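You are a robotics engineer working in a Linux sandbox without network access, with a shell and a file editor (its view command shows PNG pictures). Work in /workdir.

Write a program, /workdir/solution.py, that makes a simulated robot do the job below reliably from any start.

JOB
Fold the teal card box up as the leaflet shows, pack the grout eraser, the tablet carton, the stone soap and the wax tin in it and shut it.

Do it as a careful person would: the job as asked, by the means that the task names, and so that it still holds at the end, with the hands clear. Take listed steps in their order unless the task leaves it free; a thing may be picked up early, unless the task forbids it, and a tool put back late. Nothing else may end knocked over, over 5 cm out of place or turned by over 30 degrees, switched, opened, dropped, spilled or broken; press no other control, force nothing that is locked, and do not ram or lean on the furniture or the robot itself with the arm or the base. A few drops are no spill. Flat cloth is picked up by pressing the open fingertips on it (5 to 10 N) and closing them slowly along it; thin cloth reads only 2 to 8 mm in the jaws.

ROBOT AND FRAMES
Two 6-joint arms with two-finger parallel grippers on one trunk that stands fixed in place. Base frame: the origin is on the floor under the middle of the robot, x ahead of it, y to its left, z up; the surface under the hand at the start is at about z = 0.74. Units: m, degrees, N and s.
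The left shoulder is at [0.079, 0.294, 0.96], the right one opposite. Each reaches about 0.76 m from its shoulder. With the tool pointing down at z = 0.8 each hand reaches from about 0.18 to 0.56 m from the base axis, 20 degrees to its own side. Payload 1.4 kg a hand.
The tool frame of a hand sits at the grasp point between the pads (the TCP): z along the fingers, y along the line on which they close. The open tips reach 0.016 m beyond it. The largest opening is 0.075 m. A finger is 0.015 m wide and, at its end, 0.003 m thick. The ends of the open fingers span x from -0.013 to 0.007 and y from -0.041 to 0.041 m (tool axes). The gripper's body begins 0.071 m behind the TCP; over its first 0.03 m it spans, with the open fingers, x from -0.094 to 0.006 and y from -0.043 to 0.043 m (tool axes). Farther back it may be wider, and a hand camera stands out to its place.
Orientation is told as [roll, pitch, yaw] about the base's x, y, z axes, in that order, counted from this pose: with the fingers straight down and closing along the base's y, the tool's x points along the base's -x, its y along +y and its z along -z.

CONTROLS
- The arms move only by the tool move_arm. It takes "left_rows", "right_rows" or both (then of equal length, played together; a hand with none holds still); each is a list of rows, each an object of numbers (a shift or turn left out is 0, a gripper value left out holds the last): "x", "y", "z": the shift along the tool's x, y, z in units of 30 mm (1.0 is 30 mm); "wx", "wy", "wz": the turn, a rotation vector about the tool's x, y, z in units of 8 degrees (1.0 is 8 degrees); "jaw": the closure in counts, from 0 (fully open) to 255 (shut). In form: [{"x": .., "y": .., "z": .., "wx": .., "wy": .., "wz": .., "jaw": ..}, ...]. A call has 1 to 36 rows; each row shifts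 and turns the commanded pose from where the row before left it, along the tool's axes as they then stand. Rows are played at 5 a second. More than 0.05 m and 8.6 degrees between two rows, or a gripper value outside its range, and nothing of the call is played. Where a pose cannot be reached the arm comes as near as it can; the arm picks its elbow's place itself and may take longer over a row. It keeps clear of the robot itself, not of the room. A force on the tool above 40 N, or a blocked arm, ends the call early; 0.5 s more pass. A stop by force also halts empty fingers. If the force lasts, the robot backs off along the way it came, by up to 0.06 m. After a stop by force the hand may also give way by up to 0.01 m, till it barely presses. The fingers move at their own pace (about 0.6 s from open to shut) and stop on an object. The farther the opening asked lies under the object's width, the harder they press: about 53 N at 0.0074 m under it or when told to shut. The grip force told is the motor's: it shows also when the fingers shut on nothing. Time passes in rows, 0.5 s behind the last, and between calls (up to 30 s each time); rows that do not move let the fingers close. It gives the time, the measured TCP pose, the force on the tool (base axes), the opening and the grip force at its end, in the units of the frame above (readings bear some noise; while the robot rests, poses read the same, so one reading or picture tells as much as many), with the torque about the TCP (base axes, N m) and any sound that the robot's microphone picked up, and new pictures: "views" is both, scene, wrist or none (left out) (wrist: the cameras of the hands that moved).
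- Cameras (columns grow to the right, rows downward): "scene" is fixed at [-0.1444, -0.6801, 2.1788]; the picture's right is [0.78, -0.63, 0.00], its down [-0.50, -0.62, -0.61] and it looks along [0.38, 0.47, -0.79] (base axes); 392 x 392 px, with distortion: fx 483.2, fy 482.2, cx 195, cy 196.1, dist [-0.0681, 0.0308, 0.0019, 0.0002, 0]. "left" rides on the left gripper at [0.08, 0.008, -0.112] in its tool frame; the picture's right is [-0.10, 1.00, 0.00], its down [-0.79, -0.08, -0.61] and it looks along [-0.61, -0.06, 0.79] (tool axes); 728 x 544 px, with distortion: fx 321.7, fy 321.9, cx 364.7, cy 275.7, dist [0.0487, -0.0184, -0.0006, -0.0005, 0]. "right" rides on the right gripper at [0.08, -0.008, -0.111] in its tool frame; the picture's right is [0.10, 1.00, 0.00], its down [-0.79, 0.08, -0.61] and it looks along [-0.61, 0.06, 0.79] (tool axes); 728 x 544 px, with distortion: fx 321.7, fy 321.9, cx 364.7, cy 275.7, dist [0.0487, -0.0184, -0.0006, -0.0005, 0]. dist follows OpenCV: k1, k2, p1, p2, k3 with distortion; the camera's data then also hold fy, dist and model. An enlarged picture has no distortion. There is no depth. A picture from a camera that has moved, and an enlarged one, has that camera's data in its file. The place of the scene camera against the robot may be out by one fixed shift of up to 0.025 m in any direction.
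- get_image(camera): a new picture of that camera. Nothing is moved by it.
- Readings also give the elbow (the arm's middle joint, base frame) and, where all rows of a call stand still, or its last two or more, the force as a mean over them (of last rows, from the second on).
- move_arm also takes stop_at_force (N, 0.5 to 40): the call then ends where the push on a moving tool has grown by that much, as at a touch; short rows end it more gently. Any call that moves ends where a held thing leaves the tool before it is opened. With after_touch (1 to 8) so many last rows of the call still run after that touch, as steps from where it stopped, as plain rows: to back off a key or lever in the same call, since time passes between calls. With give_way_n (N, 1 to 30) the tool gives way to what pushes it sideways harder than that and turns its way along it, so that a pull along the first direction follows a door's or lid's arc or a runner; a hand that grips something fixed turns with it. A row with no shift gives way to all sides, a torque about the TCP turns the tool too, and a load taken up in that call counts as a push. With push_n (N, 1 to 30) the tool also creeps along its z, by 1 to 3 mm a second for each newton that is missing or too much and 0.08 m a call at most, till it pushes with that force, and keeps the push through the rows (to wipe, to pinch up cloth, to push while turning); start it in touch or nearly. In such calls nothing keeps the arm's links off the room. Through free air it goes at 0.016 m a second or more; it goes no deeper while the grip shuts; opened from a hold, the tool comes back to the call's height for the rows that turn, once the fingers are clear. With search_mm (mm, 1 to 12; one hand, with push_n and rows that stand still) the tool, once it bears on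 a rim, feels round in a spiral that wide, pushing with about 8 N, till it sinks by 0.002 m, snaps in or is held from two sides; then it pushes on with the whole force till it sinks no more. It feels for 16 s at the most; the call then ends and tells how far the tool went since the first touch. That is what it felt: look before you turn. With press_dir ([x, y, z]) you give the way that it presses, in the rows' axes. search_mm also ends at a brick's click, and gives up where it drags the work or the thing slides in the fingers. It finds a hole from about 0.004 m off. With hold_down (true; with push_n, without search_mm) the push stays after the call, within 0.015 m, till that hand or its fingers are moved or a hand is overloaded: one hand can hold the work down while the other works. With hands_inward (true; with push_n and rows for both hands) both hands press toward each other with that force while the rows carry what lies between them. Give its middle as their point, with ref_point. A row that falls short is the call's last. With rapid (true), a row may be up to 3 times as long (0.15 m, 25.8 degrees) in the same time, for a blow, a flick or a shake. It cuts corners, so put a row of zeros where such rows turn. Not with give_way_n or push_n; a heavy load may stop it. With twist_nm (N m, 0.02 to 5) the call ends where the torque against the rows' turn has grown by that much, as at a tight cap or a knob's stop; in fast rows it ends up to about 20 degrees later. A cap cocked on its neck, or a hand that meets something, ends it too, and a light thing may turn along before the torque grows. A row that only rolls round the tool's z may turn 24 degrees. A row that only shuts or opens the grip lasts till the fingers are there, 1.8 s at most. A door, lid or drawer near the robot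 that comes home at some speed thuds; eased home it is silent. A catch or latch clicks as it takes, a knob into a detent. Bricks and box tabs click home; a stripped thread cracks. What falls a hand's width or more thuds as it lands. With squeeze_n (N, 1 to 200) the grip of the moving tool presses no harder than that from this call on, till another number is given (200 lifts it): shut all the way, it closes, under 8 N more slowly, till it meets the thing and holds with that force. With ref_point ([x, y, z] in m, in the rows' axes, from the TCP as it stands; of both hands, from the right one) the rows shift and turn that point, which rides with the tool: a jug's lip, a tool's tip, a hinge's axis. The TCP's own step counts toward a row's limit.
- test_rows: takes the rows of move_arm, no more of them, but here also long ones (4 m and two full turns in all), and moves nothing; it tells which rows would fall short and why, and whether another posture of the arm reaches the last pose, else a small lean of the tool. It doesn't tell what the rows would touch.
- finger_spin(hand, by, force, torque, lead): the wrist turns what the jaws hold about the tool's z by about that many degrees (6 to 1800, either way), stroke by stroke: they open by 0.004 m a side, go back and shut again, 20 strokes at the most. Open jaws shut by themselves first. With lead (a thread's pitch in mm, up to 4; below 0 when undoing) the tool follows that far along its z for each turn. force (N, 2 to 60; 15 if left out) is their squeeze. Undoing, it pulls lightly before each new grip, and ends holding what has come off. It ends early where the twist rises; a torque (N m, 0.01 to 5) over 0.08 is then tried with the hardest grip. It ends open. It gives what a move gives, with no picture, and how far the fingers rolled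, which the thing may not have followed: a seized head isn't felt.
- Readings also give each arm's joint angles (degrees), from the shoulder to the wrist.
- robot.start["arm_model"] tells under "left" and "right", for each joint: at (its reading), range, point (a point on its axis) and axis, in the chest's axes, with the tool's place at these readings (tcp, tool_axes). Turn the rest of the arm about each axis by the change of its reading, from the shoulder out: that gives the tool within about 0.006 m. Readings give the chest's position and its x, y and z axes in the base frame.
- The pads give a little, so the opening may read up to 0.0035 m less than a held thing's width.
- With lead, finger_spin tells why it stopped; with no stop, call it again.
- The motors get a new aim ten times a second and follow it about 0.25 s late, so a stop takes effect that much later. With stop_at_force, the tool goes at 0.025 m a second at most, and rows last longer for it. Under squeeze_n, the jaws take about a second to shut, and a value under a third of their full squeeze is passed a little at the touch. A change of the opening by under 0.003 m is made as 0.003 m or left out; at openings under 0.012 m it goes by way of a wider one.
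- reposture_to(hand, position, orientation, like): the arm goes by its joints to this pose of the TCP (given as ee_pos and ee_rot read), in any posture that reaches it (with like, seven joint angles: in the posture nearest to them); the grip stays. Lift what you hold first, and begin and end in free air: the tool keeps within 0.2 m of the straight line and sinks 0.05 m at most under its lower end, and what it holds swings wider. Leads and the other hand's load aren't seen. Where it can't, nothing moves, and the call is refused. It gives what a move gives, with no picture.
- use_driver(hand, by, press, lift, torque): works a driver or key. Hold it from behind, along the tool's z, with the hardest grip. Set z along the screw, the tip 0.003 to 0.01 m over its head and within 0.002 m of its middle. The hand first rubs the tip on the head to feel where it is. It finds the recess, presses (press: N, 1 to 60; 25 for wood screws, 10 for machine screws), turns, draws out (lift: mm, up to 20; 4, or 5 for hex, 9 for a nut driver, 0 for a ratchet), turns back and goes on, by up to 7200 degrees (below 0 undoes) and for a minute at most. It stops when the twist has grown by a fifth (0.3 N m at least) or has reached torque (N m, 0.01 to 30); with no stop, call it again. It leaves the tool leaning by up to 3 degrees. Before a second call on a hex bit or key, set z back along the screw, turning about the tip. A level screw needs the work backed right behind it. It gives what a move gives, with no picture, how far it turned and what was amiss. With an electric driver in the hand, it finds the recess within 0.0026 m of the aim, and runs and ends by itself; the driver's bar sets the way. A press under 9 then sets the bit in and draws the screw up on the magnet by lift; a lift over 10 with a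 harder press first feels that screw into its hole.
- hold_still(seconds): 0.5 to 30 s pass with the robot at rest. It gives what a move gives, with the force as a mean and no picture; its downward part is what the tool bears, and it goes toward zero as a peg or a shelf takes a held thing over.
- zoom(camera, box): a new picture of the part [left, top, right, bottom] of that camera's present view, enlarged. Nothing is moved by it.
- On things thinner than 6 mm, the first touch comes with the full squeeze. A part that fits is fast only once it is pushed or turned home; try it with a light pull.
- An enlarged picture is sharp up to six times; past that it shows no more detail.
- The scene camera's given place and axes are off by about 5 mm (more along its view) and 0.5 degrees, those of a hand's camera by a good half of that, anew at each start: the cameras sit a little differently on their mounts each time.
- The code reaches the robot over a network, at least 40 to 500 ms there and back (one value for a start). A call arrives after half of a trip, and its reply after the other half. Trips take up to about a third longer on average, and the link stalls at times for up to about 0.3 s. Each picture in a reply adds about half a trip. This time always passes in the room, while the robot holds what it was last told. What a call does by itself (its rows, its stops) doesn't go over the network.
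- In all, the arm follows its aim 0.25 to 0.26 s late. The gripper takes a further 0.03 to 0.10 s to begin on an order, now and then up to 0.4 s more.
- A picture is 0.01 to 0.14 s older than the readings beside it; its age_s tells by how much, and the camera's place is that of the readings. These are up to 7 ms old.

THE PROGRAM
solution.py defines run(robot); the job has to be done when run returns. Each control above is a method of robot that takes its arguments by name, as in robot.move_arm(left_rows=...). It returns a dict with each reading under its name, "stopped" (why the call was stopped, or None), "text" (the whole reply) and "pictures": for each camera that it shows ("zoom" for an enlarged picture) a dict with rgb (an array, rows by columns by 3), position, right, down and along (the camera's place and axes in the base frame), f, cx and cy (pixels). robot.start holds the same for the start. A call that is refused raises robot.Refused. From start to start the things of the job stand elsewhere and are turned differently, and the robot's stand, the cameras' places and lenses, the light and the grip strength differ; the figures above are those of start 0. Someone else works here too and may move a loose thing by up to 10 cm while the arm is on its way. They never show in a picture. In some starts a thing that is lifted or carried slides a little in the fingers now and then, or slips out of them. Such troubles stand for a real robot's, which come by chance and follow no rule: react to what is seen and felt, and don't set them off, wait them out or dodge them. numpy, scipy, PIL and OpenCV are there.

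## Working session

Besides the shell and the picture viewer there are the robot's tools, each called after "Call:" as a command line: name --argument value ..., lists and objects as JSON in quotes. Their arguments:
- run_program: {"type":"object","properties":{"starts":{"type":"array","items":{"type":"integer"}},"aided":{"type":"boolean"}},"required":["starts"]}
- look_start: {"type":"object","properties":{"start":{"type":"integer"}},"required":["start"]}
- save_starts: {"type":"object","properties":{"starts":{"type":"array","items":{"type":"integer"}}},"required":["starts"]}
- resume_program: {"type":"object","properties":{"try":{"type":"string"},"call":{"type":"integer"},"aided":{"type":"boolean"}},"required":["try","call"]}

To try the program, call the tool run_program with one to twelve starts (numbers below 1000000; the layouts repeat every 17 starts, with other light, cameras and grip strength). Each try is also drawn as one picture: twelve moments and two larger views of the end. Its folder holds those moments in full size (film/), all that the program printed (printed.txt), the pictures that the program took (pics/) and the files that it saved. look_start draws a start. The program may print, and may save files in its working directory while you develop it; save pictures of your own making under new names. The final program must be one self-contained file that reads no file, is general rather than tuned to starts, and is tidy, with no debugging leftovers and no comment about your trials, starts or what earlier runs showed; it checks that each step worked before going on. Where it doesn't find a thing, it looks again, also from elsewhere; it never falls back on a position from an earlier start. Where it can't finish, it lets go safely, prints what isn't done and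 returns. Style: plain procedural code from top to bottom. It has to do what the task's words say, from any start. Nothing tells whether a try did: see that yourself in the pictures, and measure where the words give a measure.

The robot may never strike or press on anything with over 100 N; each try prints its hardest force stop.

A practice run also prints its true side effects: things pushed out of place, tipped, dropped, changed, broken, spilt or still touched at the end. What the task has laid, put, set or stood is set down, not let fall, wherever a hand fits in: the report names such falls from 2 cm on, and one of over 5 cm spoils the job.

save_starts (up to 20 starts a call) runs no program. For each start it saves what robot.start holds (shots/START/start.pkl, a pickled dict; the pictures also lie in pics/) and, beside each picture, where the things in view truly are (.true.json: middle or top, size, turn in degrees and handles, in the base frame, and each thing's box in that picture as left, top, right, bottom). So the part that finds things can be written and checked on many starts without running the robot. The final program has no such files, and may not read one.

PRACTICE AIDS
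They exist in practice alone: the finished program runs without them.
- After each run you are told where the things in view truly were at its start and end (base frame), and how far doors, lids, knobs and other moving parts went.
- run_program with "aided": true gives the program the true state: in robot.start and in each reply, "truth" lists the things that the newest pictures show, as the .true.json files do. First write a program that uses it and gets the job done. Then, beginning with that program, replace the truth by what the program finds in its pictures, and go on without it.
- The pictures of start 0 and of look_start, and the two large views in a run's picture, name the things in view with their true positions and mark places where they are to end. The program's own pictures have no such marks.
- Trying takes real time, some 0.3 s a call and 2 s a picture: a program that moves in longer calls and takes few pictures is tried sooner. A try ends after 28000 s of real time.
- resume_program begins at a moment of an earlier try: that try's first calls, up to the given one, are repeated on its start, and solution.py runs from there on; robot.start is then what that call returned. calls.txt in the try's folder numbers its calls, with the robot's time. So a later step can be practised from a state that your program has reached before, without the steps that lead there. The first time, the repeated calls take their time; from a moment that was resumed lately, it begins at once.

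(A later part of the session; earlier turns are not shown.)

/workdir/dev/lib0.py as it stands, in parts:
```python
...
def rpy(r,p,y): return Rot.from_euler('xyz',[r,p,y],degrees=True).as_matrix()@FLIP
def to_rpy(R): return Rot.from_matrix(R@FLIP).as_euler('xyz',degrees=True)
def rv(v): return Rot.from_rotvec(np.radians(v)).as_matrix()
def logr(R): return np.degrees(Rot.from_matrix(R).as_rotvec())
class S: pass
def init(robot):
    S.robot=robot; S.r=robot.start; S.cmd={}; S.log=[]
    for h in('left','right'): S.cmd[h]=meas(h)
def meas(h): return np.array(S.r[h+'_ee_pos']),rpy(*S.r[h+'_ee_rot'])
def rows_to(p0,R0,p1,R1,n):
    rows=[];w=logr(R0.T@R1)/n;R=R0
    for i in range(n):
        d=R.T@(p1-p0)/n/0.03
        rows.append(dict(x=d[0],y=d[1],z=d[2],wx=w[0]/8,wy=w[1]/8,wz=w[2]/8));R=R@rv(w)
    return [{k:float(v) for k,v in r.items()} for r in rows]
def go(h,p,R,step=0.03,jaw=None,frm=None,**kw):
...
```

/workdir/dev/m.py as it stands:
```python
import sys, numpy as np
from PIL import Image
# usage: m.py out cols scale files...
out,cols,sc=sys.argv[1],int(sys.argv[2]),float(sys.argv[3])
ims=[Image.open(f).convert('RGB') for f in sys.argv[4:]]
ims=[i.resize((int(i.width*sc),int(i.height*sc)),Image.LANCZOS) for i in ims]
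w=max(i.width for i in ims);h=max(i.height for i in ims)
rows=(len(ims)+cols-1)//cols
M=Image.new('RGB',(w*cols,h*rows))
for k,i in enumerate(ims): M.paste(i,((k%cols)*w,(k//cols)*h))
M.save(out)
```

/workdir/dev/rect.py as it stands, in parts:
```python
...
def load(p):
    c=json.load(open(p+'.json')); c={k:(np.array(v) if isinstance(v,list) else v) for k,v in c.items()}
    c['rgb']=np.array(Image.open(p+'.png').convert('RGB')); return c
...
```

View /workdir/dev/o.png

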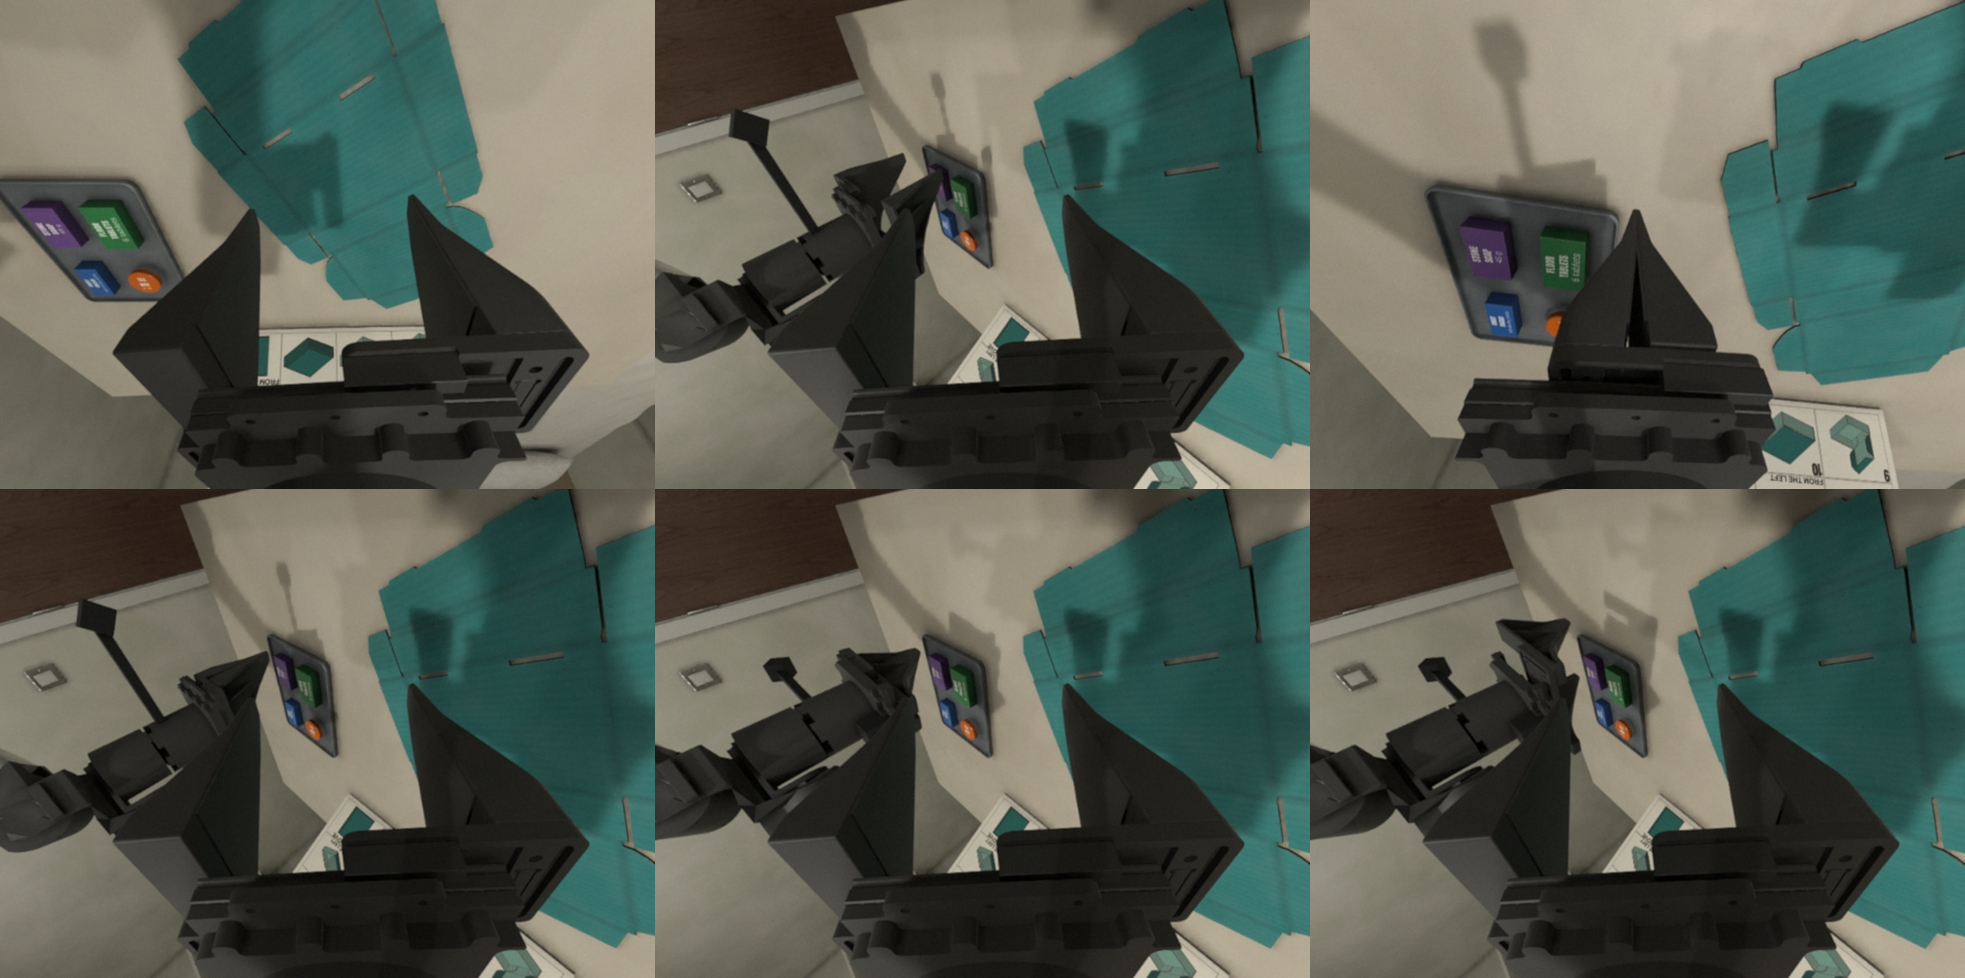

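```bash
cd /workdir && cat >> dev/lib0.py <<'E'
def proj(c,P):
    d=np.asarray(P)-c['position']; z=d@c['along']; x=d@c['right']/z; y=d@c['down']/z
    if 'dist' in c:
        k1,k2,p1,p2,k3=c['dist']; r=x*x+y*y; s=1+k1*r+k2*r*r
        x,y=x*s+2*p1*x*y+p2*(r+2*x*x),y*s+p1*(r+2*y*y)+2*p2*x*y
    return np.stack([c['f']*x+c['cx'],c.get('fy',c['f'])*y+c['cy']],-1)
def zoom_at(P,size):
    c=S.robot.start['pictures']['scene'] if not hasattr(S,'scene') else S.scene
    q=proj(c,P); h=size/2*c['f']/((np.asarray(P)-c['position'])@c['along'])
    q=np.clip(q,h,391-h)
    return S.robot.zoom(camera='scene',box=[int(q[0]-h),int(q[1]-h),int(q[0]+h),int(q[1]+h)])
def unit(v): v=np.array(v,float); return v/np.linalg.norm(v)
E
cat > dev/e2.py <<'E'
def run(robot):
    init(robot); out=[]
    c=robot.start['pictures']['scene']
    go('right',[0.3,-0.3,1.0],rpy(0,0,0))
    p=np.array([0.42,0.33,0.90]); y=-unit(p+[0,0,0.02]-c['position']); x=unit(np.array([-1,0,0])-y*(-y[0])); R=np.stack([x,y,np.cross(x,y)],1)
    print(to_rpy(R))
    for a in [0,85]:
        for jaw in [0,255]:
            Q=R@rv([0,0,a]); go('left',p,Q,jaw=jaw); go('left',p,Q)
            for sz,d in [(0.14,0.03),(0.36,0.12)]:
                r=zoom_at(p-Q[:,2]*d,sz); out.append((r['pictures']['zoom'],meas('left')))
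    pickle.dump(out,open('g.pkl','wb'))
E
cat dev/lib0.py dev/e2.py > solution.py
```

```text
(no output)
```

Call:
run_program --starts '[1]' --aided true

```text
start 1: the program ran to its end; ended at 18 s after 17 calls; force stops 0; side effects: none; picture: runs/005_start1/film.png
truly, at the start (base frame, m): teal card box middle [0.42, 0.203, 0.741], turned -64.0 degrees; grout eraser middle [0.568, -0.175, 0.753], turned 175.0 degrees; teal card box inside top [0.421, 0.204, 0.743], turned -64.0 degrees; tablet carton middle [0.475, -0.095, 0.753], turned 175.0 degrees; stone soap middle [0.469, -0.167, 0.753], turned 175.0 degrees; wax tin middle [0.574, -0.104, 0.753], turned 85.0 degrees; teal card box inner wall middle [0.293, 0.143, 0.741], turned to 0.0 degrees (shut 90.0, open 0.0); teal card box wall top middle [0.316, 0.154, 0.741], turned to -0.0 degrees (shut 90.0, open 0.0); teal card box front wall middle [0.339, 0.165, 0.741], turned to -0.0 degrees (shut 90.0, open 0.0); teal card box right front ear middle [0.384, 0.065, 0.741], turned to -0.0 degrees (shut 90.0, open 0.0); teal card box left front ear middle [0.29, 0.262, 0.741], turned to -0.0 degrees (shut 90.0, open 0.0); teal card box right side middle [0.467, 0.105, 0.741], turned to 0.0 degrees (shut 90.0, open 0.0); teal card box left side middle [0.373, 0.302, 0.741], turned to 0.0 degrees (shut 90.0, open 0.0); grey goods tray middle [0.522, -0.135, 0.746], turned 85.0 degrees; teal card box back wall middle [0.5, 0.242, 0.741], turned to -0.0 degrees (shut 90.0, open 0.0); teal card box right back ear middle [0.547, 0.143, 0.741], turned to 0.0 degrees (shut 90.0, open 0.0)
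truly, at the end (base frame, m): teal card box middle [0.42, 0.203, 0.741], turned -64.0 degrees; grout eraser middle [0.568, -0.175, 0.753], turned 175.0 degrees; teal card box inside top [0.421, 0.204, 0.743], turned -64.0 degrees; tablet carton middle [0.475, -0.095, 0.753], turned 175.0 degrees; stone soap middle [0.469, -0.167, 0.753], turned 175.0 degrees; teal card box left back ear middle [0.453, 0.34, 0.741], turned to 0.0 degrees (shut 90.0, open 0.0); teal card box left side middle [0.373, 0.302, 0.741], turned to 0.0 degrees (shut 90.0, open 0.0); teal card box back wall middle [0.5, 0.242, 0.741], turned to -0.0 degrees (shut 90.0, open 0.0); teal card box left lid wing middle [0.536, 0.368, 0.741], turned to 0.0 degrees (shut 90.0, open 0.0); teal card box left front ear middle [0.29, 0.262, 0.741], turned to -0.0 degrees (shut 90.0, open 0.0); teal card box lid middle [0.576, 0.278, 0.741], turned to -0.0 degrees (shut 90.0, open 0.0); teal card box front wall middle [0.339, 0.165, 0.741], turned to -0.0 degrees (shut 90.0, open 0.0); teal card box wall top middle [0.316, 0.154, 0.741], turned to -0.0 degrees (shut 90.0, open 0.0); teal card box inner wall middle [0.293, 0.143, 0.741], turned to 0.0 degrees (shut 90.0, open 0.0); teal card box right back ear middle [0.547, 0.143, 0.741], turned to 0.0 degrees (shut 90.0, open 0.0); teal card box right side middle [0.467, 0.105, 0.741], turned to 0.0 degrees (shut 90.0, open 0.0)
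truly, parts that move: teal card box inner wall turns from 90 (shut) to 0 (open) degrees: 0 at the start, 0 to 0 on the way, 0 at the end; teal card box wall top turns from 90 (shut) to 0 (open) degrees: -0 at the start, -0 to -0 on the way, -0 at the end; teal card box front wall turns from 90 (shut) to 0 (open) degrees: -0 at the start, -0 to -0 on the way, -0 at the end; teal card box right front ear turns from 90 (shut) to 0 (open) degrees: -0 at the start, -0 to -0 on the way, -0 at the end; teal card box left front ear turns from 90 (shut) to 0 (open) degrees: -0 at the start, -0 to -0 on the way, -0 at the end; teal card box right side turns from 90 (shut) to 0 (open) degrees: 0 at the start, 0 to 0 on the way, 0 at the end; teal card box left side turns from 90 (shut) to 0 (open) degrees: 0 at the start, 0 to 0 on the way, 0 at the end; teal card box back wall turns from 90 (shut) to 0 (open) degrees: -0 at the start, -0 to -0 on the way, -0 at the end
right err mm [ 3.7  1.3 -0.4] rot [-0.0003 -0.3    -0.1   ] F [3.0, 0.0, 1.7] None t 1.9
[ 51.7356 -13.8119  10.664 ]
left err mm [-4.1 -2.   1.9] rot [-0.4862  0.8377 -0.5415] F [-2.4, 0.6, 0.1] None t 4.5
left err mm [-3.1 -1.7  2.1] rot [-0.5643  0.7213 -0.465 ] F [-2.8, 1.3, -0.2] None t 5.6
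left err mm [-1.7 -1.6  1.3] rot [-0.4326  0.5419 -0.3424] F [-2.5, 0.7, -0.2] None t 7.9
left err mm [-1.7 -1.5  1.3] rot [-0.4326  0.5419 -0.3424] F [-1.1, 1.1, 0.0] None t 8.9
left err mm [ 1.9  1.3 -0.6] rot [ 0.6819 -0.1488  0.2278] F [1.8, -0.8, 0.2] None t 12.9
left err mm [ 1.9  1.3 -0.6] rot [ 0.6819 -0.1488  0.2278] F [1.3, -0.9, -1.1] None t 13.9
left err mm [-0.4  2.3 -2.7] rot [0.595  0.6801 0.1443] F [-0.2, -0.9, 0.3] None t 16.3
left err mm [-0.4  2.2 -2.6] rot [0.5123 0.6239 0.1441] F [0.8, -1.0, 0.1] None t 17.3
```

```bash
cd /workdir; cat > dev/gs.py <<'E'
exec(open('dev/lib0.py').read())
import glob
from PIL import Image
D=pickle.load(open(sorted(glob.glob('runs/*/g.pkl'))[-1],'rb'))
ims=[]
for k,(c,(p,R)) in enumerate(D):
    big=k%2; s=1.5 if big else 4
    n=600
    a,b=np.meshgrid((np.arange(n)-n/2)/s/1000,(np.arange(n)-n*0.8)/s/1000)
    ax=R[:,0] if k<4 else R[:,1]
    P=p+a[...,None]*ax+b[...,None]*R[:,2]
    q=proj(c,P).astype(np.float32)
    im=cv2.remap(c['rgb'],q[...,0],q[...,1],cv2.INTER_CUBIC); im=(255*(im/255.)**0.55).astype(np.uint8)
    g=50 if big else 10
    for i in range(-40,40):
        x=int(n/2+i*g*s); y=int(n*.8+i*g*s)
        o=im.copy();cv2.line(o,(x,0),(x,n),(255,255,0) if i else (255,0,0),1); cv2.line(o,(0,y),(n,y),(255,255,0) if i else (255,0,0),1); im=cv2.addWeighted(im,.6,o,.4,0)
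    ims.append(im)
Image.fromarray(np.vstack([np.hstack([ims[i] for i in r]) for r in [(2,4,6),(3,5,7)]])).save('dev/o.png')
E
python3 dev/gs.py
```

```text
(no output)
```

View /workdir/dev/o.png

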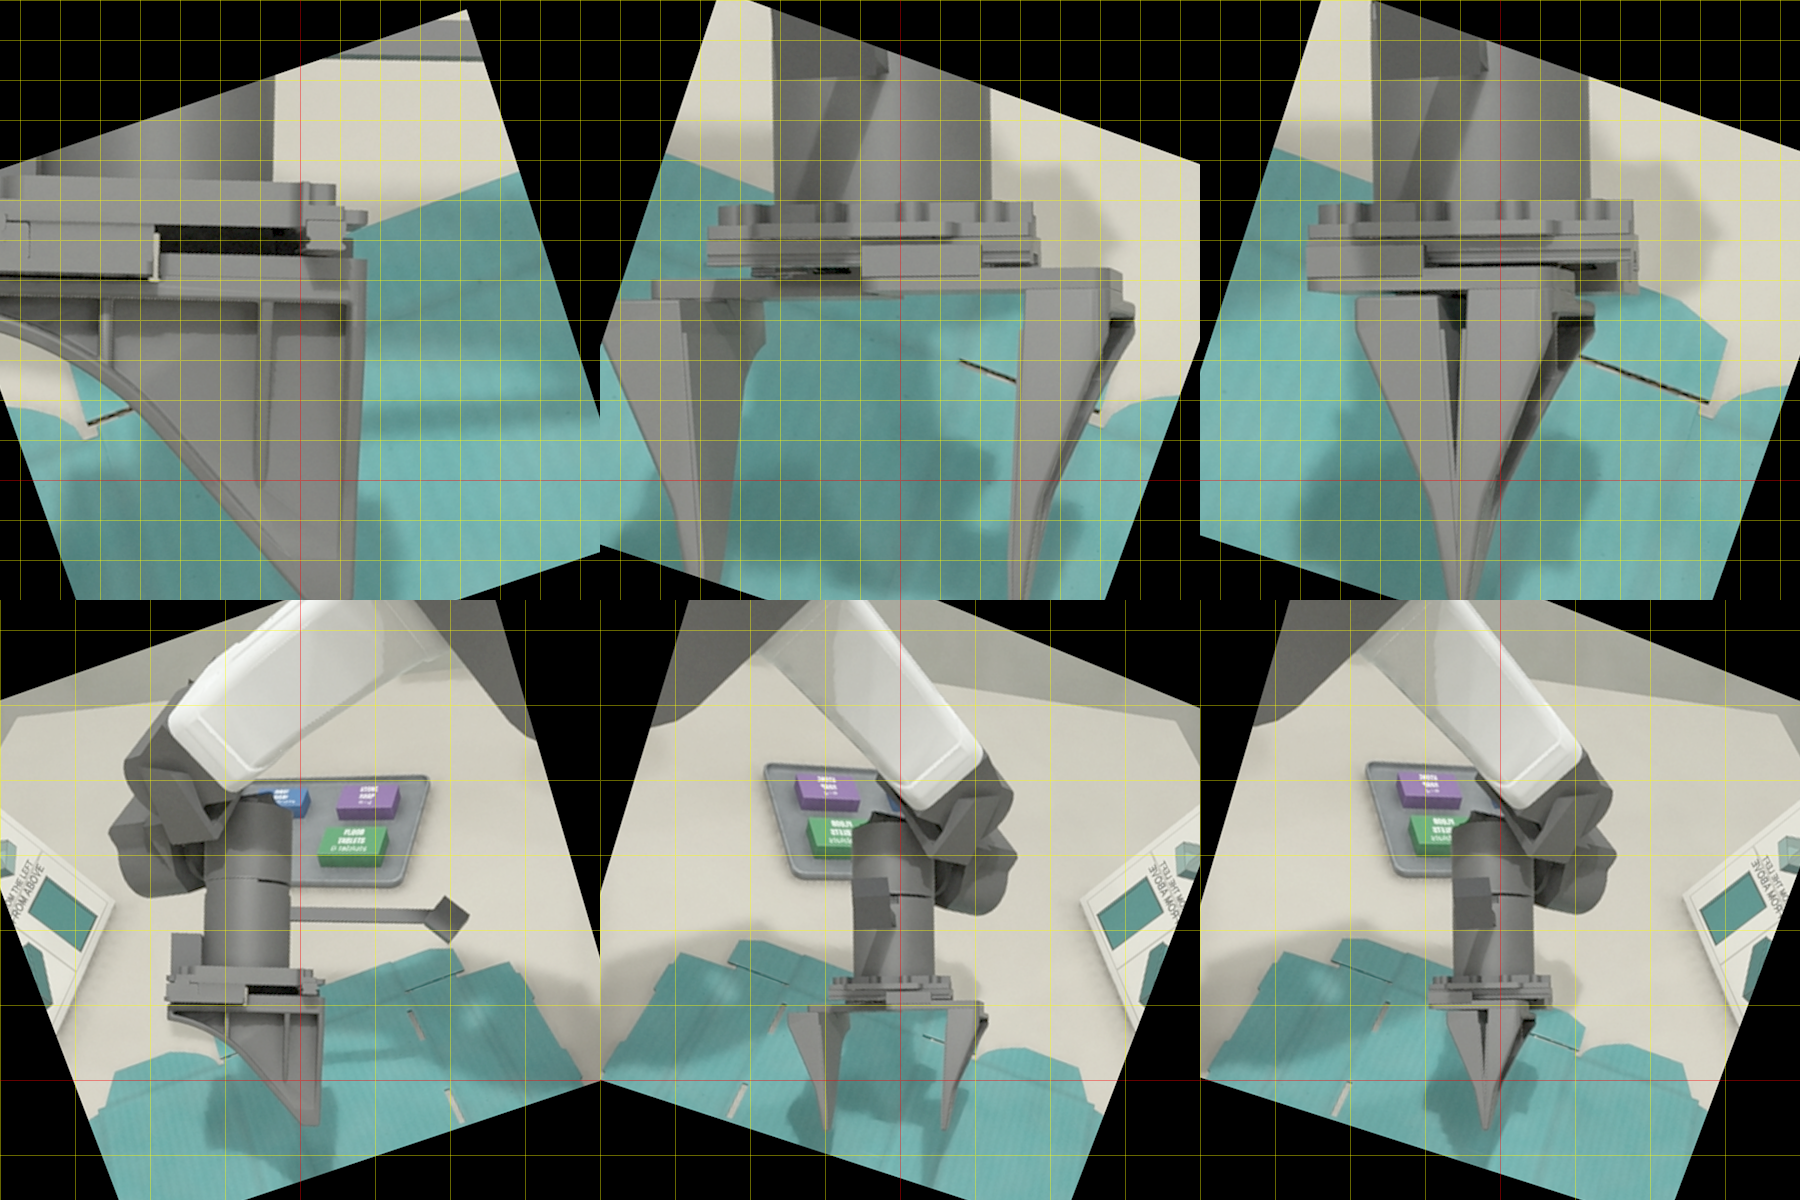

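```bash
cd /workdir && cat >> dev/lib0.py <<'E'
def frame(z,x):
    z=unit(z); x=unit(np.array(x,float)-z*np.dot(z,x)); return np.stack([x,np.cross(z,x),z],1)
def truth(r=None):
    T={t['name'].replace('teal card box ',''):t for t in (r or S.r)['truth']}
    return T
def angles(r=None):
    T=truth(r); b=T.get('teal card box',{})
    return f"{b.get('centre')} {b.get('yaw')} {b.get('tilt')} "+' '.join(f"{''.join(w[0] for w in n.split())}:{t['now']:.0f}" for n,t in sorted(T.items()) if 'now' in t)
def boxframe():
    b=truth(S.robot.start)['teal card box']; S.B=rv([0,0,b['yaw']]); S.C=np.array(b['centre'][:2]+[0.74])
def W(p): return S.C+S.B@np.array(p,float)/1000
def Bx(p): return S.B.T@(p-S.C)*1000
TIP=np.array([-0.0015,0,0.016])
def tip(h): p,R=meas(h); return Bx(p+R@TIP)
def path(h,pts,step=30,jaw=None,off=TIP,quiet=False,**kw):
    """pts: list of (tip in box mm, R in box frame)"""
    p0,R0=S.cmd[h]; rows=[]
    for q,Q in pts:
        R=S.B@Q; p=W(q)-R@off
        n=int(max(1,np.ceil(np.linalg.norm(p-p0)*1000/step),np.ceil(np.linalg.norm(logr(R0.T@R))/8)))
        rows+=rows_to(p0,R0,p,R,n); p0,R0=p,R
    if jaw is not None: rows[0]['jaw']=jaw
    while rows:
        S.r=S.robot.move_arm(**{h+'_rows':rows[:36]},**kw); rows=rows[36:]
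    S.cmd[h]=(p,R); m=meas(h)
    if not quiet: print(h[0],'cmd',np.round(q,1),'at',np.round(Bx(m[0]+m[1]@off),1),'F',np.round(S.B.T@S.r[h+'_force'],1),S.r['stopped'] or '',angles())
E
cat > dev/e3.py <<'E'
def run(robot):
    init(robot); boxframe()
    QL=frame([0.35,0,-1],[0,-1,0]); QR=frame([-0.6,0,-1],[0,-1,0])
    path('left',[([-30,0,60],QL)],jaw=255)
    path('left',[([-30,0,5],QL)],step=15)
    path('left',[([-30,0,-15],QL)],step=10)
    path('right',[([145,0,60],QR)],jaw=255)
    path('right',[([145,0,5],QR)],step=15)
    path('right',[([145,0,-5],QR)],step=5)
    zoom_at(W([100,0,0]),0.25)
    for x in [135,130,125]: path('right',[([x,0,-4],QR)],step=5)
    for x,z in [(124,2),(123,8),(121,14),(116,20),(108,24),(98,28),(90,30),(83,30),(76,30),(70,28),(64,25)]:
        path('right',[([x,0,z],QR)],step=5)
        if x in(123,108,83,64): print(angles(zoom_at(W([100,0,0]),0.25)))
    path('right',[([130,0,30],QR)],step=10)
    print(angles(zoom_at(W([100,0,0]),0.25)))
    robot.hold_still(seconds=5)
    print(angles(zoom_at(W([100,0,0]),0.25)))
E
cat dev/lib0.py dev/e3.py > solution.py
```

```text
(no output)
```

Call:
run_program --starts '[6]' --aided true

```text
start 6: the program ran to its end; ended at 39 s after 29 calls; force stops 0; side effects: box is still touched; picture: runs/006_start6/film.png
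truly, at the start (base frame, m): teal card box middle [0.367, -0.004, 0.741], turned -111.0 degrees; grout eraser middle [0.466, -0.254, 0.753], turned -9.0 degrees; teal card box inside top [0.369, -0.005, 0.743], turned -111.0 degrees; tablet carton middle [0.553, -0.34, 0.753], turned -9.0 degrees; stone soap middle [0.565, -0.269, 0.753], turned -9.0 degrees; wax tin middle [0.455, -0.325, 0.753], turned -99.0 degrees; teal card box wall top middle [0.26, 0.038, 0.741], turned to -0.0 degrees (shut 90.0, open 0.0); teal card box front wall middle [0.284, 0.028, 0.741], turned to -0.0 degrees (shut 90.0, open 0.0); teal card box inner wall middle [0.237, 0.047, 0.741], turned to 0.0 degrees (shut 90.0, open 0.0); teal card box right front ear middle [0.242, -0.072, 0.741], turned to -0.0 degrees (shut 90.0, open 0.0); teal card box left front ear middle [0.322, 0.131, 0.741], turned to -0.0 degrees (shut 90.0, open 0.0); teal card box right side middle [0.328, -0.106, 0.741], turned to 0.0 degrees (shut 90.0, open 0.0); teal card box left side middle [0.407, 0.097, 0.741], turned to 0.0 degrees (shut 90.0, open 0.0); teal card box back wall middle [0.451, -0.037, 0.741], turned to -0.0 degrees (shut 90.0, open 0.0); grey goods tray middle [0.51, -0.297, 0.746], turned -99.0 degrees; teal card box right back ear middle [0.41, -0.138, 0.741], turned to 0.0 degrees (shut 90.0, open 0.0)
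truly, at the end (base frame, m): teal card box middle [0.367, -0.004, 0.741], turned -111.0 degrees; grout eraser middle [0.466, -0.254, 0.753], turned -9.0 degrees; teal card box inside top [0.369, -0.005, 0.743], turned -111.0 degrees; tablet carton middle [0.553, -0.34, 0.753], turned -9.0 degrees; stone soap middle [0.565, -0.269, 0.753], turned -9.0 degrees; wax tin middle [0.455, -0.325, 0.753], turned -99.0 degrees; teal card box right side middle [0.328, -0.106, 0.741], turned to 0.0 degrees (shut 90.0, open 0.0); teal card box left side middle [0.407, 0.097, 0.741], turned to 0.0 degrees (shut 90.0, open 0.0); teal card box back wall middle [0.451, -0.037, 0.741], turned to 0.0 degrees (shut 90.0, open 0.0); teal card box front wall middle [0.284, 0.028, 0.741], turned to 0.0 degrees (shut 90.0, open 0.0); teal card box right back ear middle [0.41, -0.138, 0.741], turned to 0.0 degrees (shut 90.0, open 0.0); teal card box right front ear middle [0.242, -0.072, 0.742], turned to -0.0 degrees (shut 90.0, open 0.0); teal card box left back ear middle [0.49, 0.065, 0.741], turned to 0.0 degrees (shut 90.0, open 0.0); teal card box wall top middle [0.26, 0.038, 0.742], turned to -0.0 degrees (shut 90.0, open 0.0); teal card box left front ear middle [0.322, 0.131, 0.742], turned to 0.0 degrees (shut 90.0, open 0.0); teal card box inner wall middle [0.237, 0.047, 0.742], turned to -0.0 degrees (shut 90.0, open 0.0)
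truly, parts that move: teal card box wall top turns from 90 (shut) to 0 (open) degrees: -0 at the start, -0 to -0 on the way, -0 at the end; teal card box front wall turns from 90 (shut) to 0 (open) degrees: -0 at the start, -0 to -0 on the way, 0 at the end; teal card box inner wall turns from 90 (shut) to 0 (open) degrees: 0 at the start, 0 to 0 on the way, -0 at the end; teal card box right front ear turns from 90 (shut) to 0 (open) degrees: -0 at the start, -0 to -0 on the way, -0 at the end; teal card box left front ear turns from 90 (shut) to 0 (open) degrees: -0 at the start, -0 to -0 on the way, 0 at the end; teal card box right side turns from 90 (shut) to 0 (open) degrees: 0 at the start, 0 to 0 on the way, 0 at the end; teal card box left side turns from 90 (shut) to 0 (open) degrees: 0 at the start, 0 to 0 on the way, 0 at the end; teal card box back wall turns from 90 (shut) to 0 (open) degrees: -0 at the start, -0 to -0 on the way, 0 at the end
be:0 rfe:-0 rs:0 wt:-0
r cmd [125   0  -4] at [138.5   3.1   2.4] F [11.5  1.2 14.7]  [0.367, -0.004, 0.741] -111.0 0 bw:0 fw:0 iw:-0 lbe:0 lfe:0 ls:0 rbe:0 rfe:-0 rs:0 wt:-0
r cmd [124   0   2] at [127.4  -1.4   3.9] F [ 1.3 -0.8  2.2]  [0.367, -0.004, 0.741] -111.0 0 bw:0 fw:0 iw:-0 lbe:0 lfe:0 ls:0 rbe:0 rfe:-0 rs:0 wt:-0
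r cmd [123   0   8] at [127.3  -1.6   4.1] F [-0.3 -0.6 -0.5]  [0.367, -0.004, 0.741] -111.0 0 bw:0 fw:0 iw:-0 lbe:0 lfe:0 ls:0 rbe:0 rfe:-0 rs:0 wt:-0
[0.367, -0.004, 0.741] -111.0 0 bw:0 fw:0 iw:-0 lbe:0 lfe:0 ls:0 rbe:0 rfe:-0 rs:0 wt:-0
r cmd [121   0  14] at [125.   -1.5   8.6] F [ 0.9 -0.2 -1.2]  [0.367, -0.004, 0.741] -111.0 0 bw:0 fw:0 iw:-0 lbe:0 lfe:0 ls:0 rbe:0 rfe:-0 rs:0 wt:-0
r cmd [116   0  20] at [120.   -1.9  14.6] F [ 0.9  0.7 -0.6]  [0.367, -0.004, 0.741] -111.0 0 bw:0 fw:0 iw:-0 lbe:0 lfe:0 ls:0 rbe:0 rfe:-0 rs:0 wt:-0
r cmd [108   0  24] at [111.6  -3.2  19.1] F [ 0.1  0.3 -0.3]  [0.367, -0.004, 0.741] -111.0 0 bw:0 fw:0 iw:-0 lbe:0 lfe:0 ls:0 rbe:0 rfe:-0 rs:0 wt:-0
[0.367, -0.004, 0.741] -111.0 0 bw:0 fw:0 iw:-0 lbe:0 lfe:0 ls:0 rbe:0 rfe:-0 rs:0 wt:-0
r cmd [98  0 28] at [100.9  -2.5  24.1] F [ 0.4 -0.4 -1.7]  [0.367, -0.004, 0.741] -111.0 0 bw:0 fw:0 iw:-0 lbe:0 lfe:0 ls:0 rbe:0 rfe:-0 rs:0 wt:-0
r cmd [90  0 30] at [91.8 -1.8 27.5] F [ 1.5 -0.6 -0.1]  [0.367, -0.004, 0.741] -111.0 0 bw:0 fw:0 iw:-0 lbe:0 lfe:0 ls:0 rbe:0 rfe:-0 rs:0 wt:-0
r cmd [83  0 30] at [84.3  0.2 30.8] F [ 2.1 -1.3  0.5]  [0.367, -0.004, 0.741] -111.0 0 bw:0 fw:0 iw:-0 lbe:0 lfe:0 ls:0 rbe:0 rfe:-0 rs:0 wt:-0
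[0.367, -0.004, 0.741] -111.0 0 bw:0 fw:0 iw:-0 lbe:0 lfe:0 ls:0 rbe:0 rfe:-0 rs:0 wt:-0
r cmd [76  0 30] at [76.3  0.4 32. ] F [ 0.9  0.5 -0.4]  [0.367, -0.004, 0.741] -111.0 0 bw:0 fw:0 iw:-0 lbe:0 lfe:0 ls:0 rbe:0 rfe:-0 rs:0 wt:-0
r cmd [70  0 28] at [71.4 -0.3 29.4] F [ 2.7 -1.7  0.6]  [0.367, -0.004, 0.741] -111.0 0 bw:0 fw:0 iw:-0 lbe:0 lfe:0 ls:0 rbe:0 rfe:-0 rs:0 wt:-0
r cmd [64  0 25] at [66.7 -1.6 25.8] F [ 1.5 -1.2  1.9]  [0.367, -0.004, 0.741] -111.0 0 bw:0 fw:0 iw:-0 lbe:0 lfe:0 ls:0 rbe:0 rfe:-0 rs:0 wt:-0
[0.367, -0.004, 0.741] -111.0 0 bw:0 fw:0 iw:-0 lbe:0 lfe:0 ls:0 rbe:0 rfe:-0 rs:0 wt:-0
r cmd [130   0  30] at [128.7   1.7  27.2] F [-1.6  1.6 -2.6]  [0.367, -0.004, 0.741] -111.0 0 bw:0 fw:0 iw:-0 lbe:0 lfe:0 ls:0 rbe:0 rfe:-0 rs:0 wt:-0
[0.367, -0.004, 0.741] -111.0 0 bw:0 fw:0 iw:-0 lbe:0 lfe:0 ls:0 rbe:0 rfe:-0 rs:0 wt:-0
[0.367, -0.004, 0.741] -111.0 0 bw:0 fw:0 iw:-0 lbe:0 lfe:0 ls:0 rbe:0 rfe:-0 rs:0 wt:-0
```

```bash
cd /workdir; R=$(ls -d runs/* | tail -1); cat $R/printed.txt | cut -c1-200; python3 dev/m.py dev/o.png 4 1.2 $R/pics/*zoom.png
```

```text
l cmd [-30   0  60] at [-30.5  -2.6  62.4] F [0.3 0.6 0.4]  [0.367, -0.004, 0.741] -111.0 0 bw:-0 fw:-0 iw:0 lbe:0 lfe:-0 ls:0 rbe:0 rfe:-0 rs:0 wt:-0
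l cmd [-30   0   5] at [-28.9   3.6  11.3] F [0.6 1.2 0.6]  [0.367, -0.004, 0.741] -111.0 0 bw:-0 fw:-0 iw:0 lbe:0 lfe:-0 ls:0 rbe:0 rfe:-0 rs:0 wt:-0
l cmd [-30   0 -15] at [-28.1   3.2   4.4] F [-0.9 -1.2  6.7]  [0.367, -0.004, 0.741] -111.0 0 bw:0 fw:0 iw:-0 lbe:0 lfe:0 ls:0 rbe:0 rfe:-0 rs:0 wt:-0
r cmd [145   0  60] at [145.6   4.6  62.6] F [0.7 0.1 1.4]  [0.367, -0.004, 0.741] -111.0 0 bw:0 fw:0 iw:-0 lbe:0 lfe:0 ls:0 rbe:0 rfe:-0 rs:0 wt:-0
r cmd [145   0   5] at [144.8   3.9   7.2] F [ 0.4 -0.8  1.6]  [0.367, -0.004, 0.741] -111.0 0 bw:0 fw:0 iw:-0 lbe:0 lfe:0 ls:0 rbe:0 rfe:-0 rs:0 wt:-0
r cmd [145   0  -5] at [145.1   3.    2.3] F [5.2 1.  9.4]  [0.367, -0.004, 0.741] -111.0 0 bw:0 fw:0 iw:-0 lbe:0 lfe:0 ls:0 rbe:0 rfe:-0 rs:0 wt:-0
r cmd [135   0  -4] at [144.    2.8   2. ] F [10.9  0.1 13.7]  [0.367, -0.004, 0.741] -111.0 0 bw:0 fw:0 iw:-0 lbe:0 lfe:0 ls:0 rbe:0 rfe:-0 rs:0 wt:-0
r cmd [130   0  -4] at [141.6   3.    2.3] F [10.2  0.6 12. ]  [0.367, -0.004, 0.741] -111.0 0 bw:0 fw:0 iw:-0 lbe:0 lfe:0 ls:0 rbe:0 rfe:-0 rs:0 wt:-0
r cmd [125   0  -4] at [138.5   3.1   2.4] F [11.5  1.2 14.7]  [0.367, -0.004, 0.741] -111.0 0 bw:0 fw:0 iw:-0 lbe:0 lfe:0 ls:0 rbe:0 rfe:-0 rs:0 wt:-0
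r cmd [124   0   2] at [127.4  -1.4   3.9] F [ 1.3 -0.8  2.2]  [0.367, -0.004, 0.741] -111.0 0 bw:0 fw:0 iw:-0 lbe:0 lfe:0 ls:0 rbe:0 rfe:-0 rs:0 wt:-0
r cmd [123   0   8] at [127.3  -1.6   4.1] F [-0.3 -0.6 -0.5]  [0.367, -0.004, 0.741] -111.0 0 bw:0 fw:0 iw:-0 lbe:0 lfe:0 ls:0 rbe:0 rfe:-0 rs:0 wt:-0
[0.367, -0.004, 0.741] -111.0 0 bw:0 fw:0 iw:-0 lbe:0 lfe:0 ls:0 rbe:0 rfe:-0 rs:0 wt:-0
r cmd [121   0  14] at [125.   -1.5   8.6] F [ 0.9 -0.2 -1.2]  [0.367, -0.004, 0.741] -111.0 0 bw:0 fw:0 iw:-0 lbe:0 lfe:0 ls:0 rbe:0 rfe:-0 rs:0 wt:-0
r cmd [116   0  20] at [120.   -1.9  14.6] F [ 0.9  0.7 -0.6]  [0.367, -0.004, 0.741] -111.0 0 bw:0 fw:0 iw:-0 lbe:0 lfe:0 ls:0 rbe:0 rfe:-0 rs:0 wt:-0
r cmd [108   0  24] at [111.6  -3.2  19.1] F [ 0.1  0.3 -0.3]  [0.367, -0.004, 0.741] -111.0 0 bw:0 fw:0 iw:-0 lbe:0 lfe:0 ls:0 rbe:0 rfe:-0 rs:0 wt:-0
[0.367, -0.004, 0.741] -111.0 0 bw:0 fw:0 iw:-0 lbe:0 lfe:0 ls:0 rbe:0 rfe:-0 rs:0 wt:-0
r cmd [98  0 28] at [100.9  -2.5  24.1] F [ 0.4 -0.4 -1.7]  [0.367, -0.004, 0.741] -111.0 0 bw:0 fw:0 iw:-0 lbe:0 lfe:0 ls:0 rbe:0 rfe:-0 rs:0 wt:-0
r cmd [90  0 30] at [91.8 -1.8 27.5] F [ 1.5 -0.6 -0.1]  [0.367, -0.004, 0.741] -111.0 0 bw:0 fw:0 iw:-0 lbe:0 lfe:0 ls:0 rbe:0 rfe:-0 rs:0 wt:-0
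r cmd [83  0 30] at [84.3  0.2 30.8] F [ 2.1 -1.3  0.5]  [0.367, -0.004, 0.741] -111.0 0 bw:0 fw:0 iw:-0 lbe:0 lfe:0 ls:0 rbe:0 rfe:-0 rs:0 wt:-0
[0.367, -0.004, 0.741] -111.0 0 bw:0 fw:0 iw:-0 lbe:0 lfe:0 ls:0 rbe:0 rfe:-0 rs:0 wt:-0
r cmd [76  0 30] at [76.3  0.4 32. ] F [ 0.9  0.5 -0.4]  [0.367, -0.004, 0.741] -111.0 0 bw:0 fw:0 iw:-0 lbe:0 lfe:0 ls:0 rbe:0 rfe:-0 rs:0 wt:-0
r cmd [70  0 28] at [71.4 -0.3 29.4] F [ 2.7 -1.7  0.6]  [0.367, -0.004, 0.741] -111.0 0 bw:0 fw:0 iw:-0 lbe:0 lfe:0 ls:0 rbe:0 rfe:-0 rs:0 wt:-0
r cmd [64  0 25] at [66.7 -1.6 25.8] F [ 1.5 -1.2  1.9]  [0.367, -0.004, 0.741] -111.0 0 bw:0 fw:0 iw:-0 lbe:0 lfe:0 ls:0 rbe:0 rfe:-0 rs:0 wt:-0
[0.367, -0.004, 0.741] -111.0 0 bw:0 fw:0 iw:-0 lbe:0 lfe:0 ls:0 rbe:0 rfe:-0 rs:0 wt:-0
r cmd [130   0  30] at [128.7   1.7  27.2] F [-1.6  1.6 -2.6]  [0.367, -0.004, 0.741] -111.0 0 bw:0 fw:0 iw:-0 lbe:0 lfe:0 ls:0 rbe:0 rfe:-0 rs:0 wt:-0
[0.367, -0.004, 0.741] -111.0 0 bw:0 fw:0 iw:-0 lbe:0 lfe:0 ls:0 rbe:0 rfe:-0 rs:0 wt:-0
[0.367, -0.004, 0.741] -111.0 0 bw:0 fw:0 iw:-0 lbe:0 lfe:0 ls:0 rbe:0 rfe:-0 rs:0 wt:-0
```

View /workdir/dev/o.png

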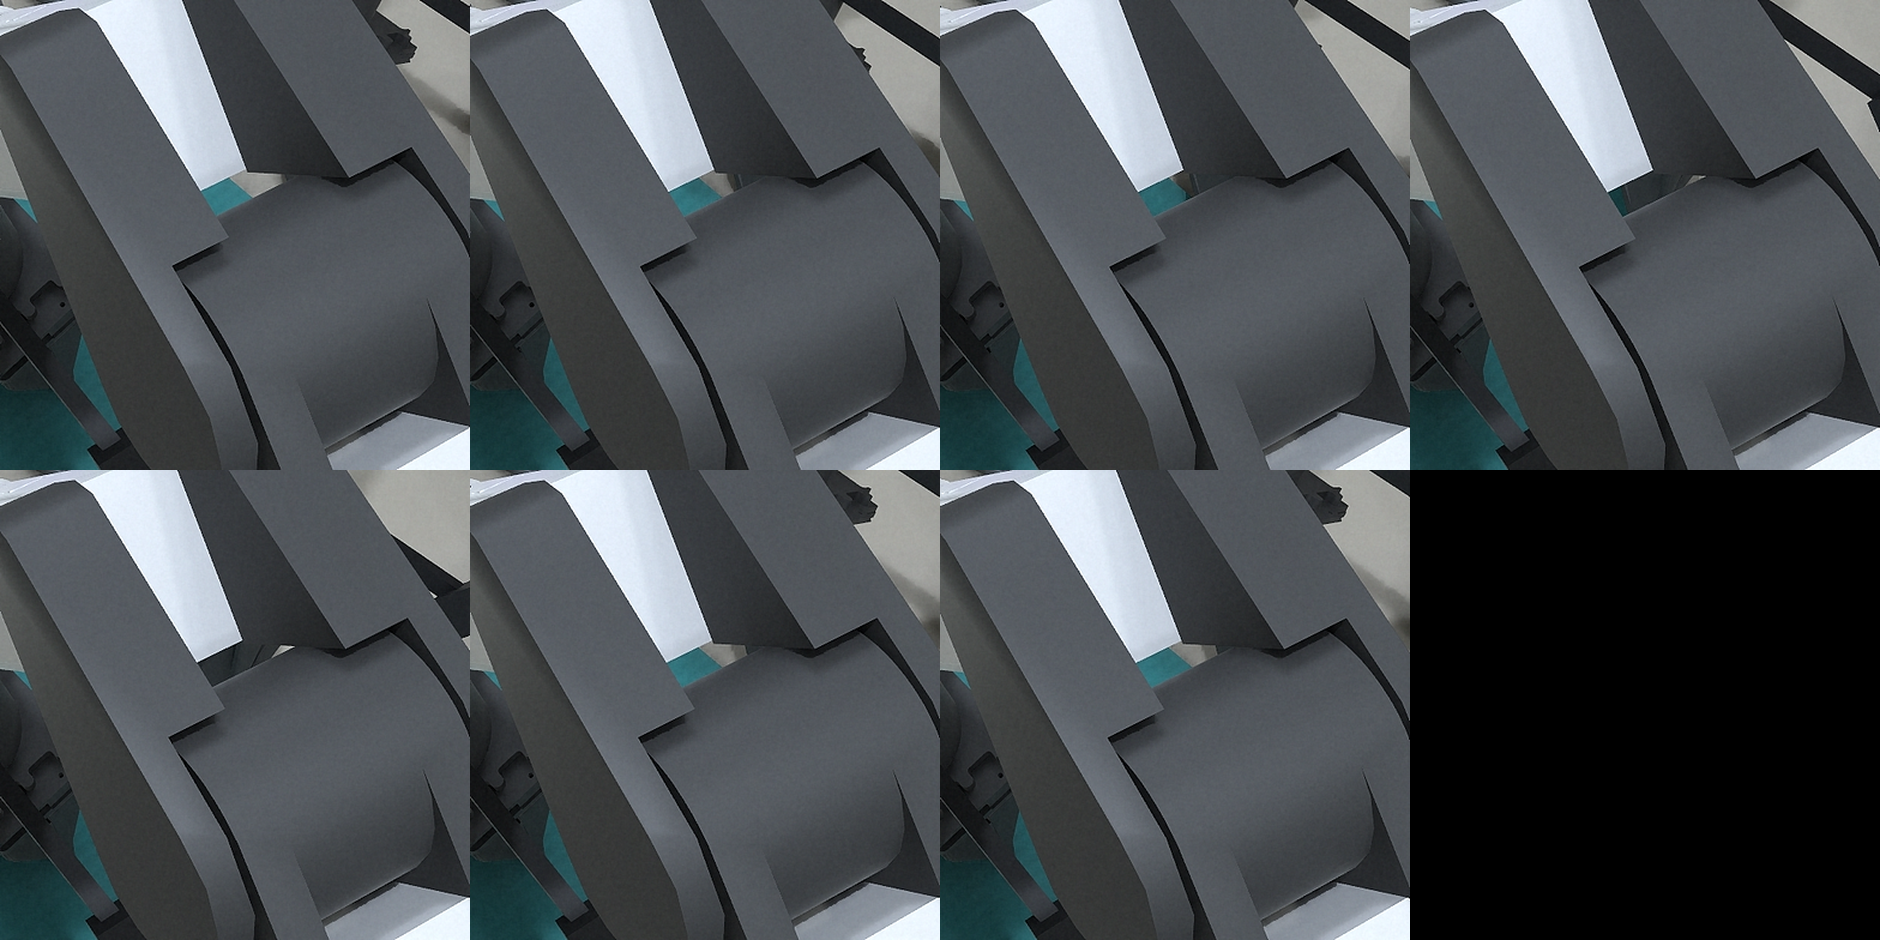

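```bash
cd /workdir && R=$(ls -d runs/* | tail -1); ls -la --time-style=full-iso $R $R/film $R/pics | cut -c24- | head -50; python3 -c "
from PIL import Image
print(Image.open('$R/film.png').size, Image.open('$R/film/00_0s.png').size)"
```

```text
t   4096 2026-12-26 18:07:24.325508410 +0000 .
t   4096 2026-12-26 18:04:42.601502499 +0000 ..
t    511 1970-01-01 00:00:00.000000000 +0000 calls.txt
t   4096 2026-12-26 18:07:24.297508409 +0000 film
t 842090 1970-01-01 00:00:00.000000000 +0000 film.png
t   4096 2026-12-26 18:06:42.319023778 +0000 pics
t   3685 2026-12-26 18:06:42.329506875 +0000 printed.txt
t   4331 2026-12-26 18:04:42.608010624 +0000 solution.py



t   4096 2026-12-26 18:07:24.297508409 +0000 .
t   4096 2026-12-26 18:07:24.325508410 +0000 ..
t 170604 1970-01-01 00:00:00.000000000 +0000 00_0s.png
t 152222 1970-01-01 00:00:00.000000000 +0000 01_5s.png
t 152222 1970-01-01 00:00:00.000000000 +0000 02_5s.png
t 149592 1970-01-01 00:00:00.000000000 +0000 03_11s.png
t 149759 1970-01-01 00:00:00.000000000 +0000 04_16s.png
t 149624 1970-01-01 00:00:00.000000000 +0000 05_21s.png
t 149624 1970-01-01 00:00:00.000000000 +0000 06_21s.png
t 149686 1970-01-01 00:00:00.000000000 +0000 07_27s.png
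t 149542 1970-01-01 00:00:00.000000000 +0000 08_32s.png
t 149556 1970-01-01 00:00:00.000000000 +0000 09_38s.png
t 149556 1970-01-01 00:00:00.000000000 +0000 10_38s.png
t 162625 1970-01-01 00:00:00.000000000 +0000 11_39s.png



t   4096 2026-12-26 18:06:42.319023778 +0000 .
t   4096 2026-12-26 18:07:24.325508410 +0000 ..
t    276 1970-01-01 00:00:00.000000000 +0000 000_left.json
t 556680 1970-01-01 00:00:00.000000000 +0000 000_left.png
t    279 1970-01-01 00:00:00.000000000 +0000 000_right.json
t 438604 1970-01-01 00:00:00.000000000 +0000 000_right.png
t    275 1970-01-01 00:00:00.000000000 +0000 000_scene.json
t 232184 1970-01-01 00:00:00.000000000 +0000 000_scene.png
t    194 1970-01-01 00:00:00.000000000 +0000 009_zoom.json
t 216510 1970-01-01 00:00:00.000000000 +0000 009_zoom.png
t    195 1970-01-01 00:00:00.000000000 +0000 016_zoom.json
t 216181 1970-01-01 00:00:00.000000000 +0000 016_zoom.png
t    195 1970-01-01 00:00:00.000000000 +0000 021_zoom.json
t 216044 1970-01-01 00:00:00.000000000 +0000 021_zoom.png
t    195 1970-01-01 00:00:00.000000000 +0000 025_zoom.json
t 216391 1970-01-01 00:00:00.000000000 +0000 025_zoom.png
t    195 1970-01-01 00:00:00.000000000 +0000 030_zoom.json
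t 215344 1970-01-01 00:00:00.000000000 +0000 030_zoom.png
t    194 1970-01-01 00:00:00.000000000 +0000 033_zoom.json
t 215315 1970-01-01 00:00:00.000000000 +0000 033_zoom.png
(1280, 1000) (640, 400)
```

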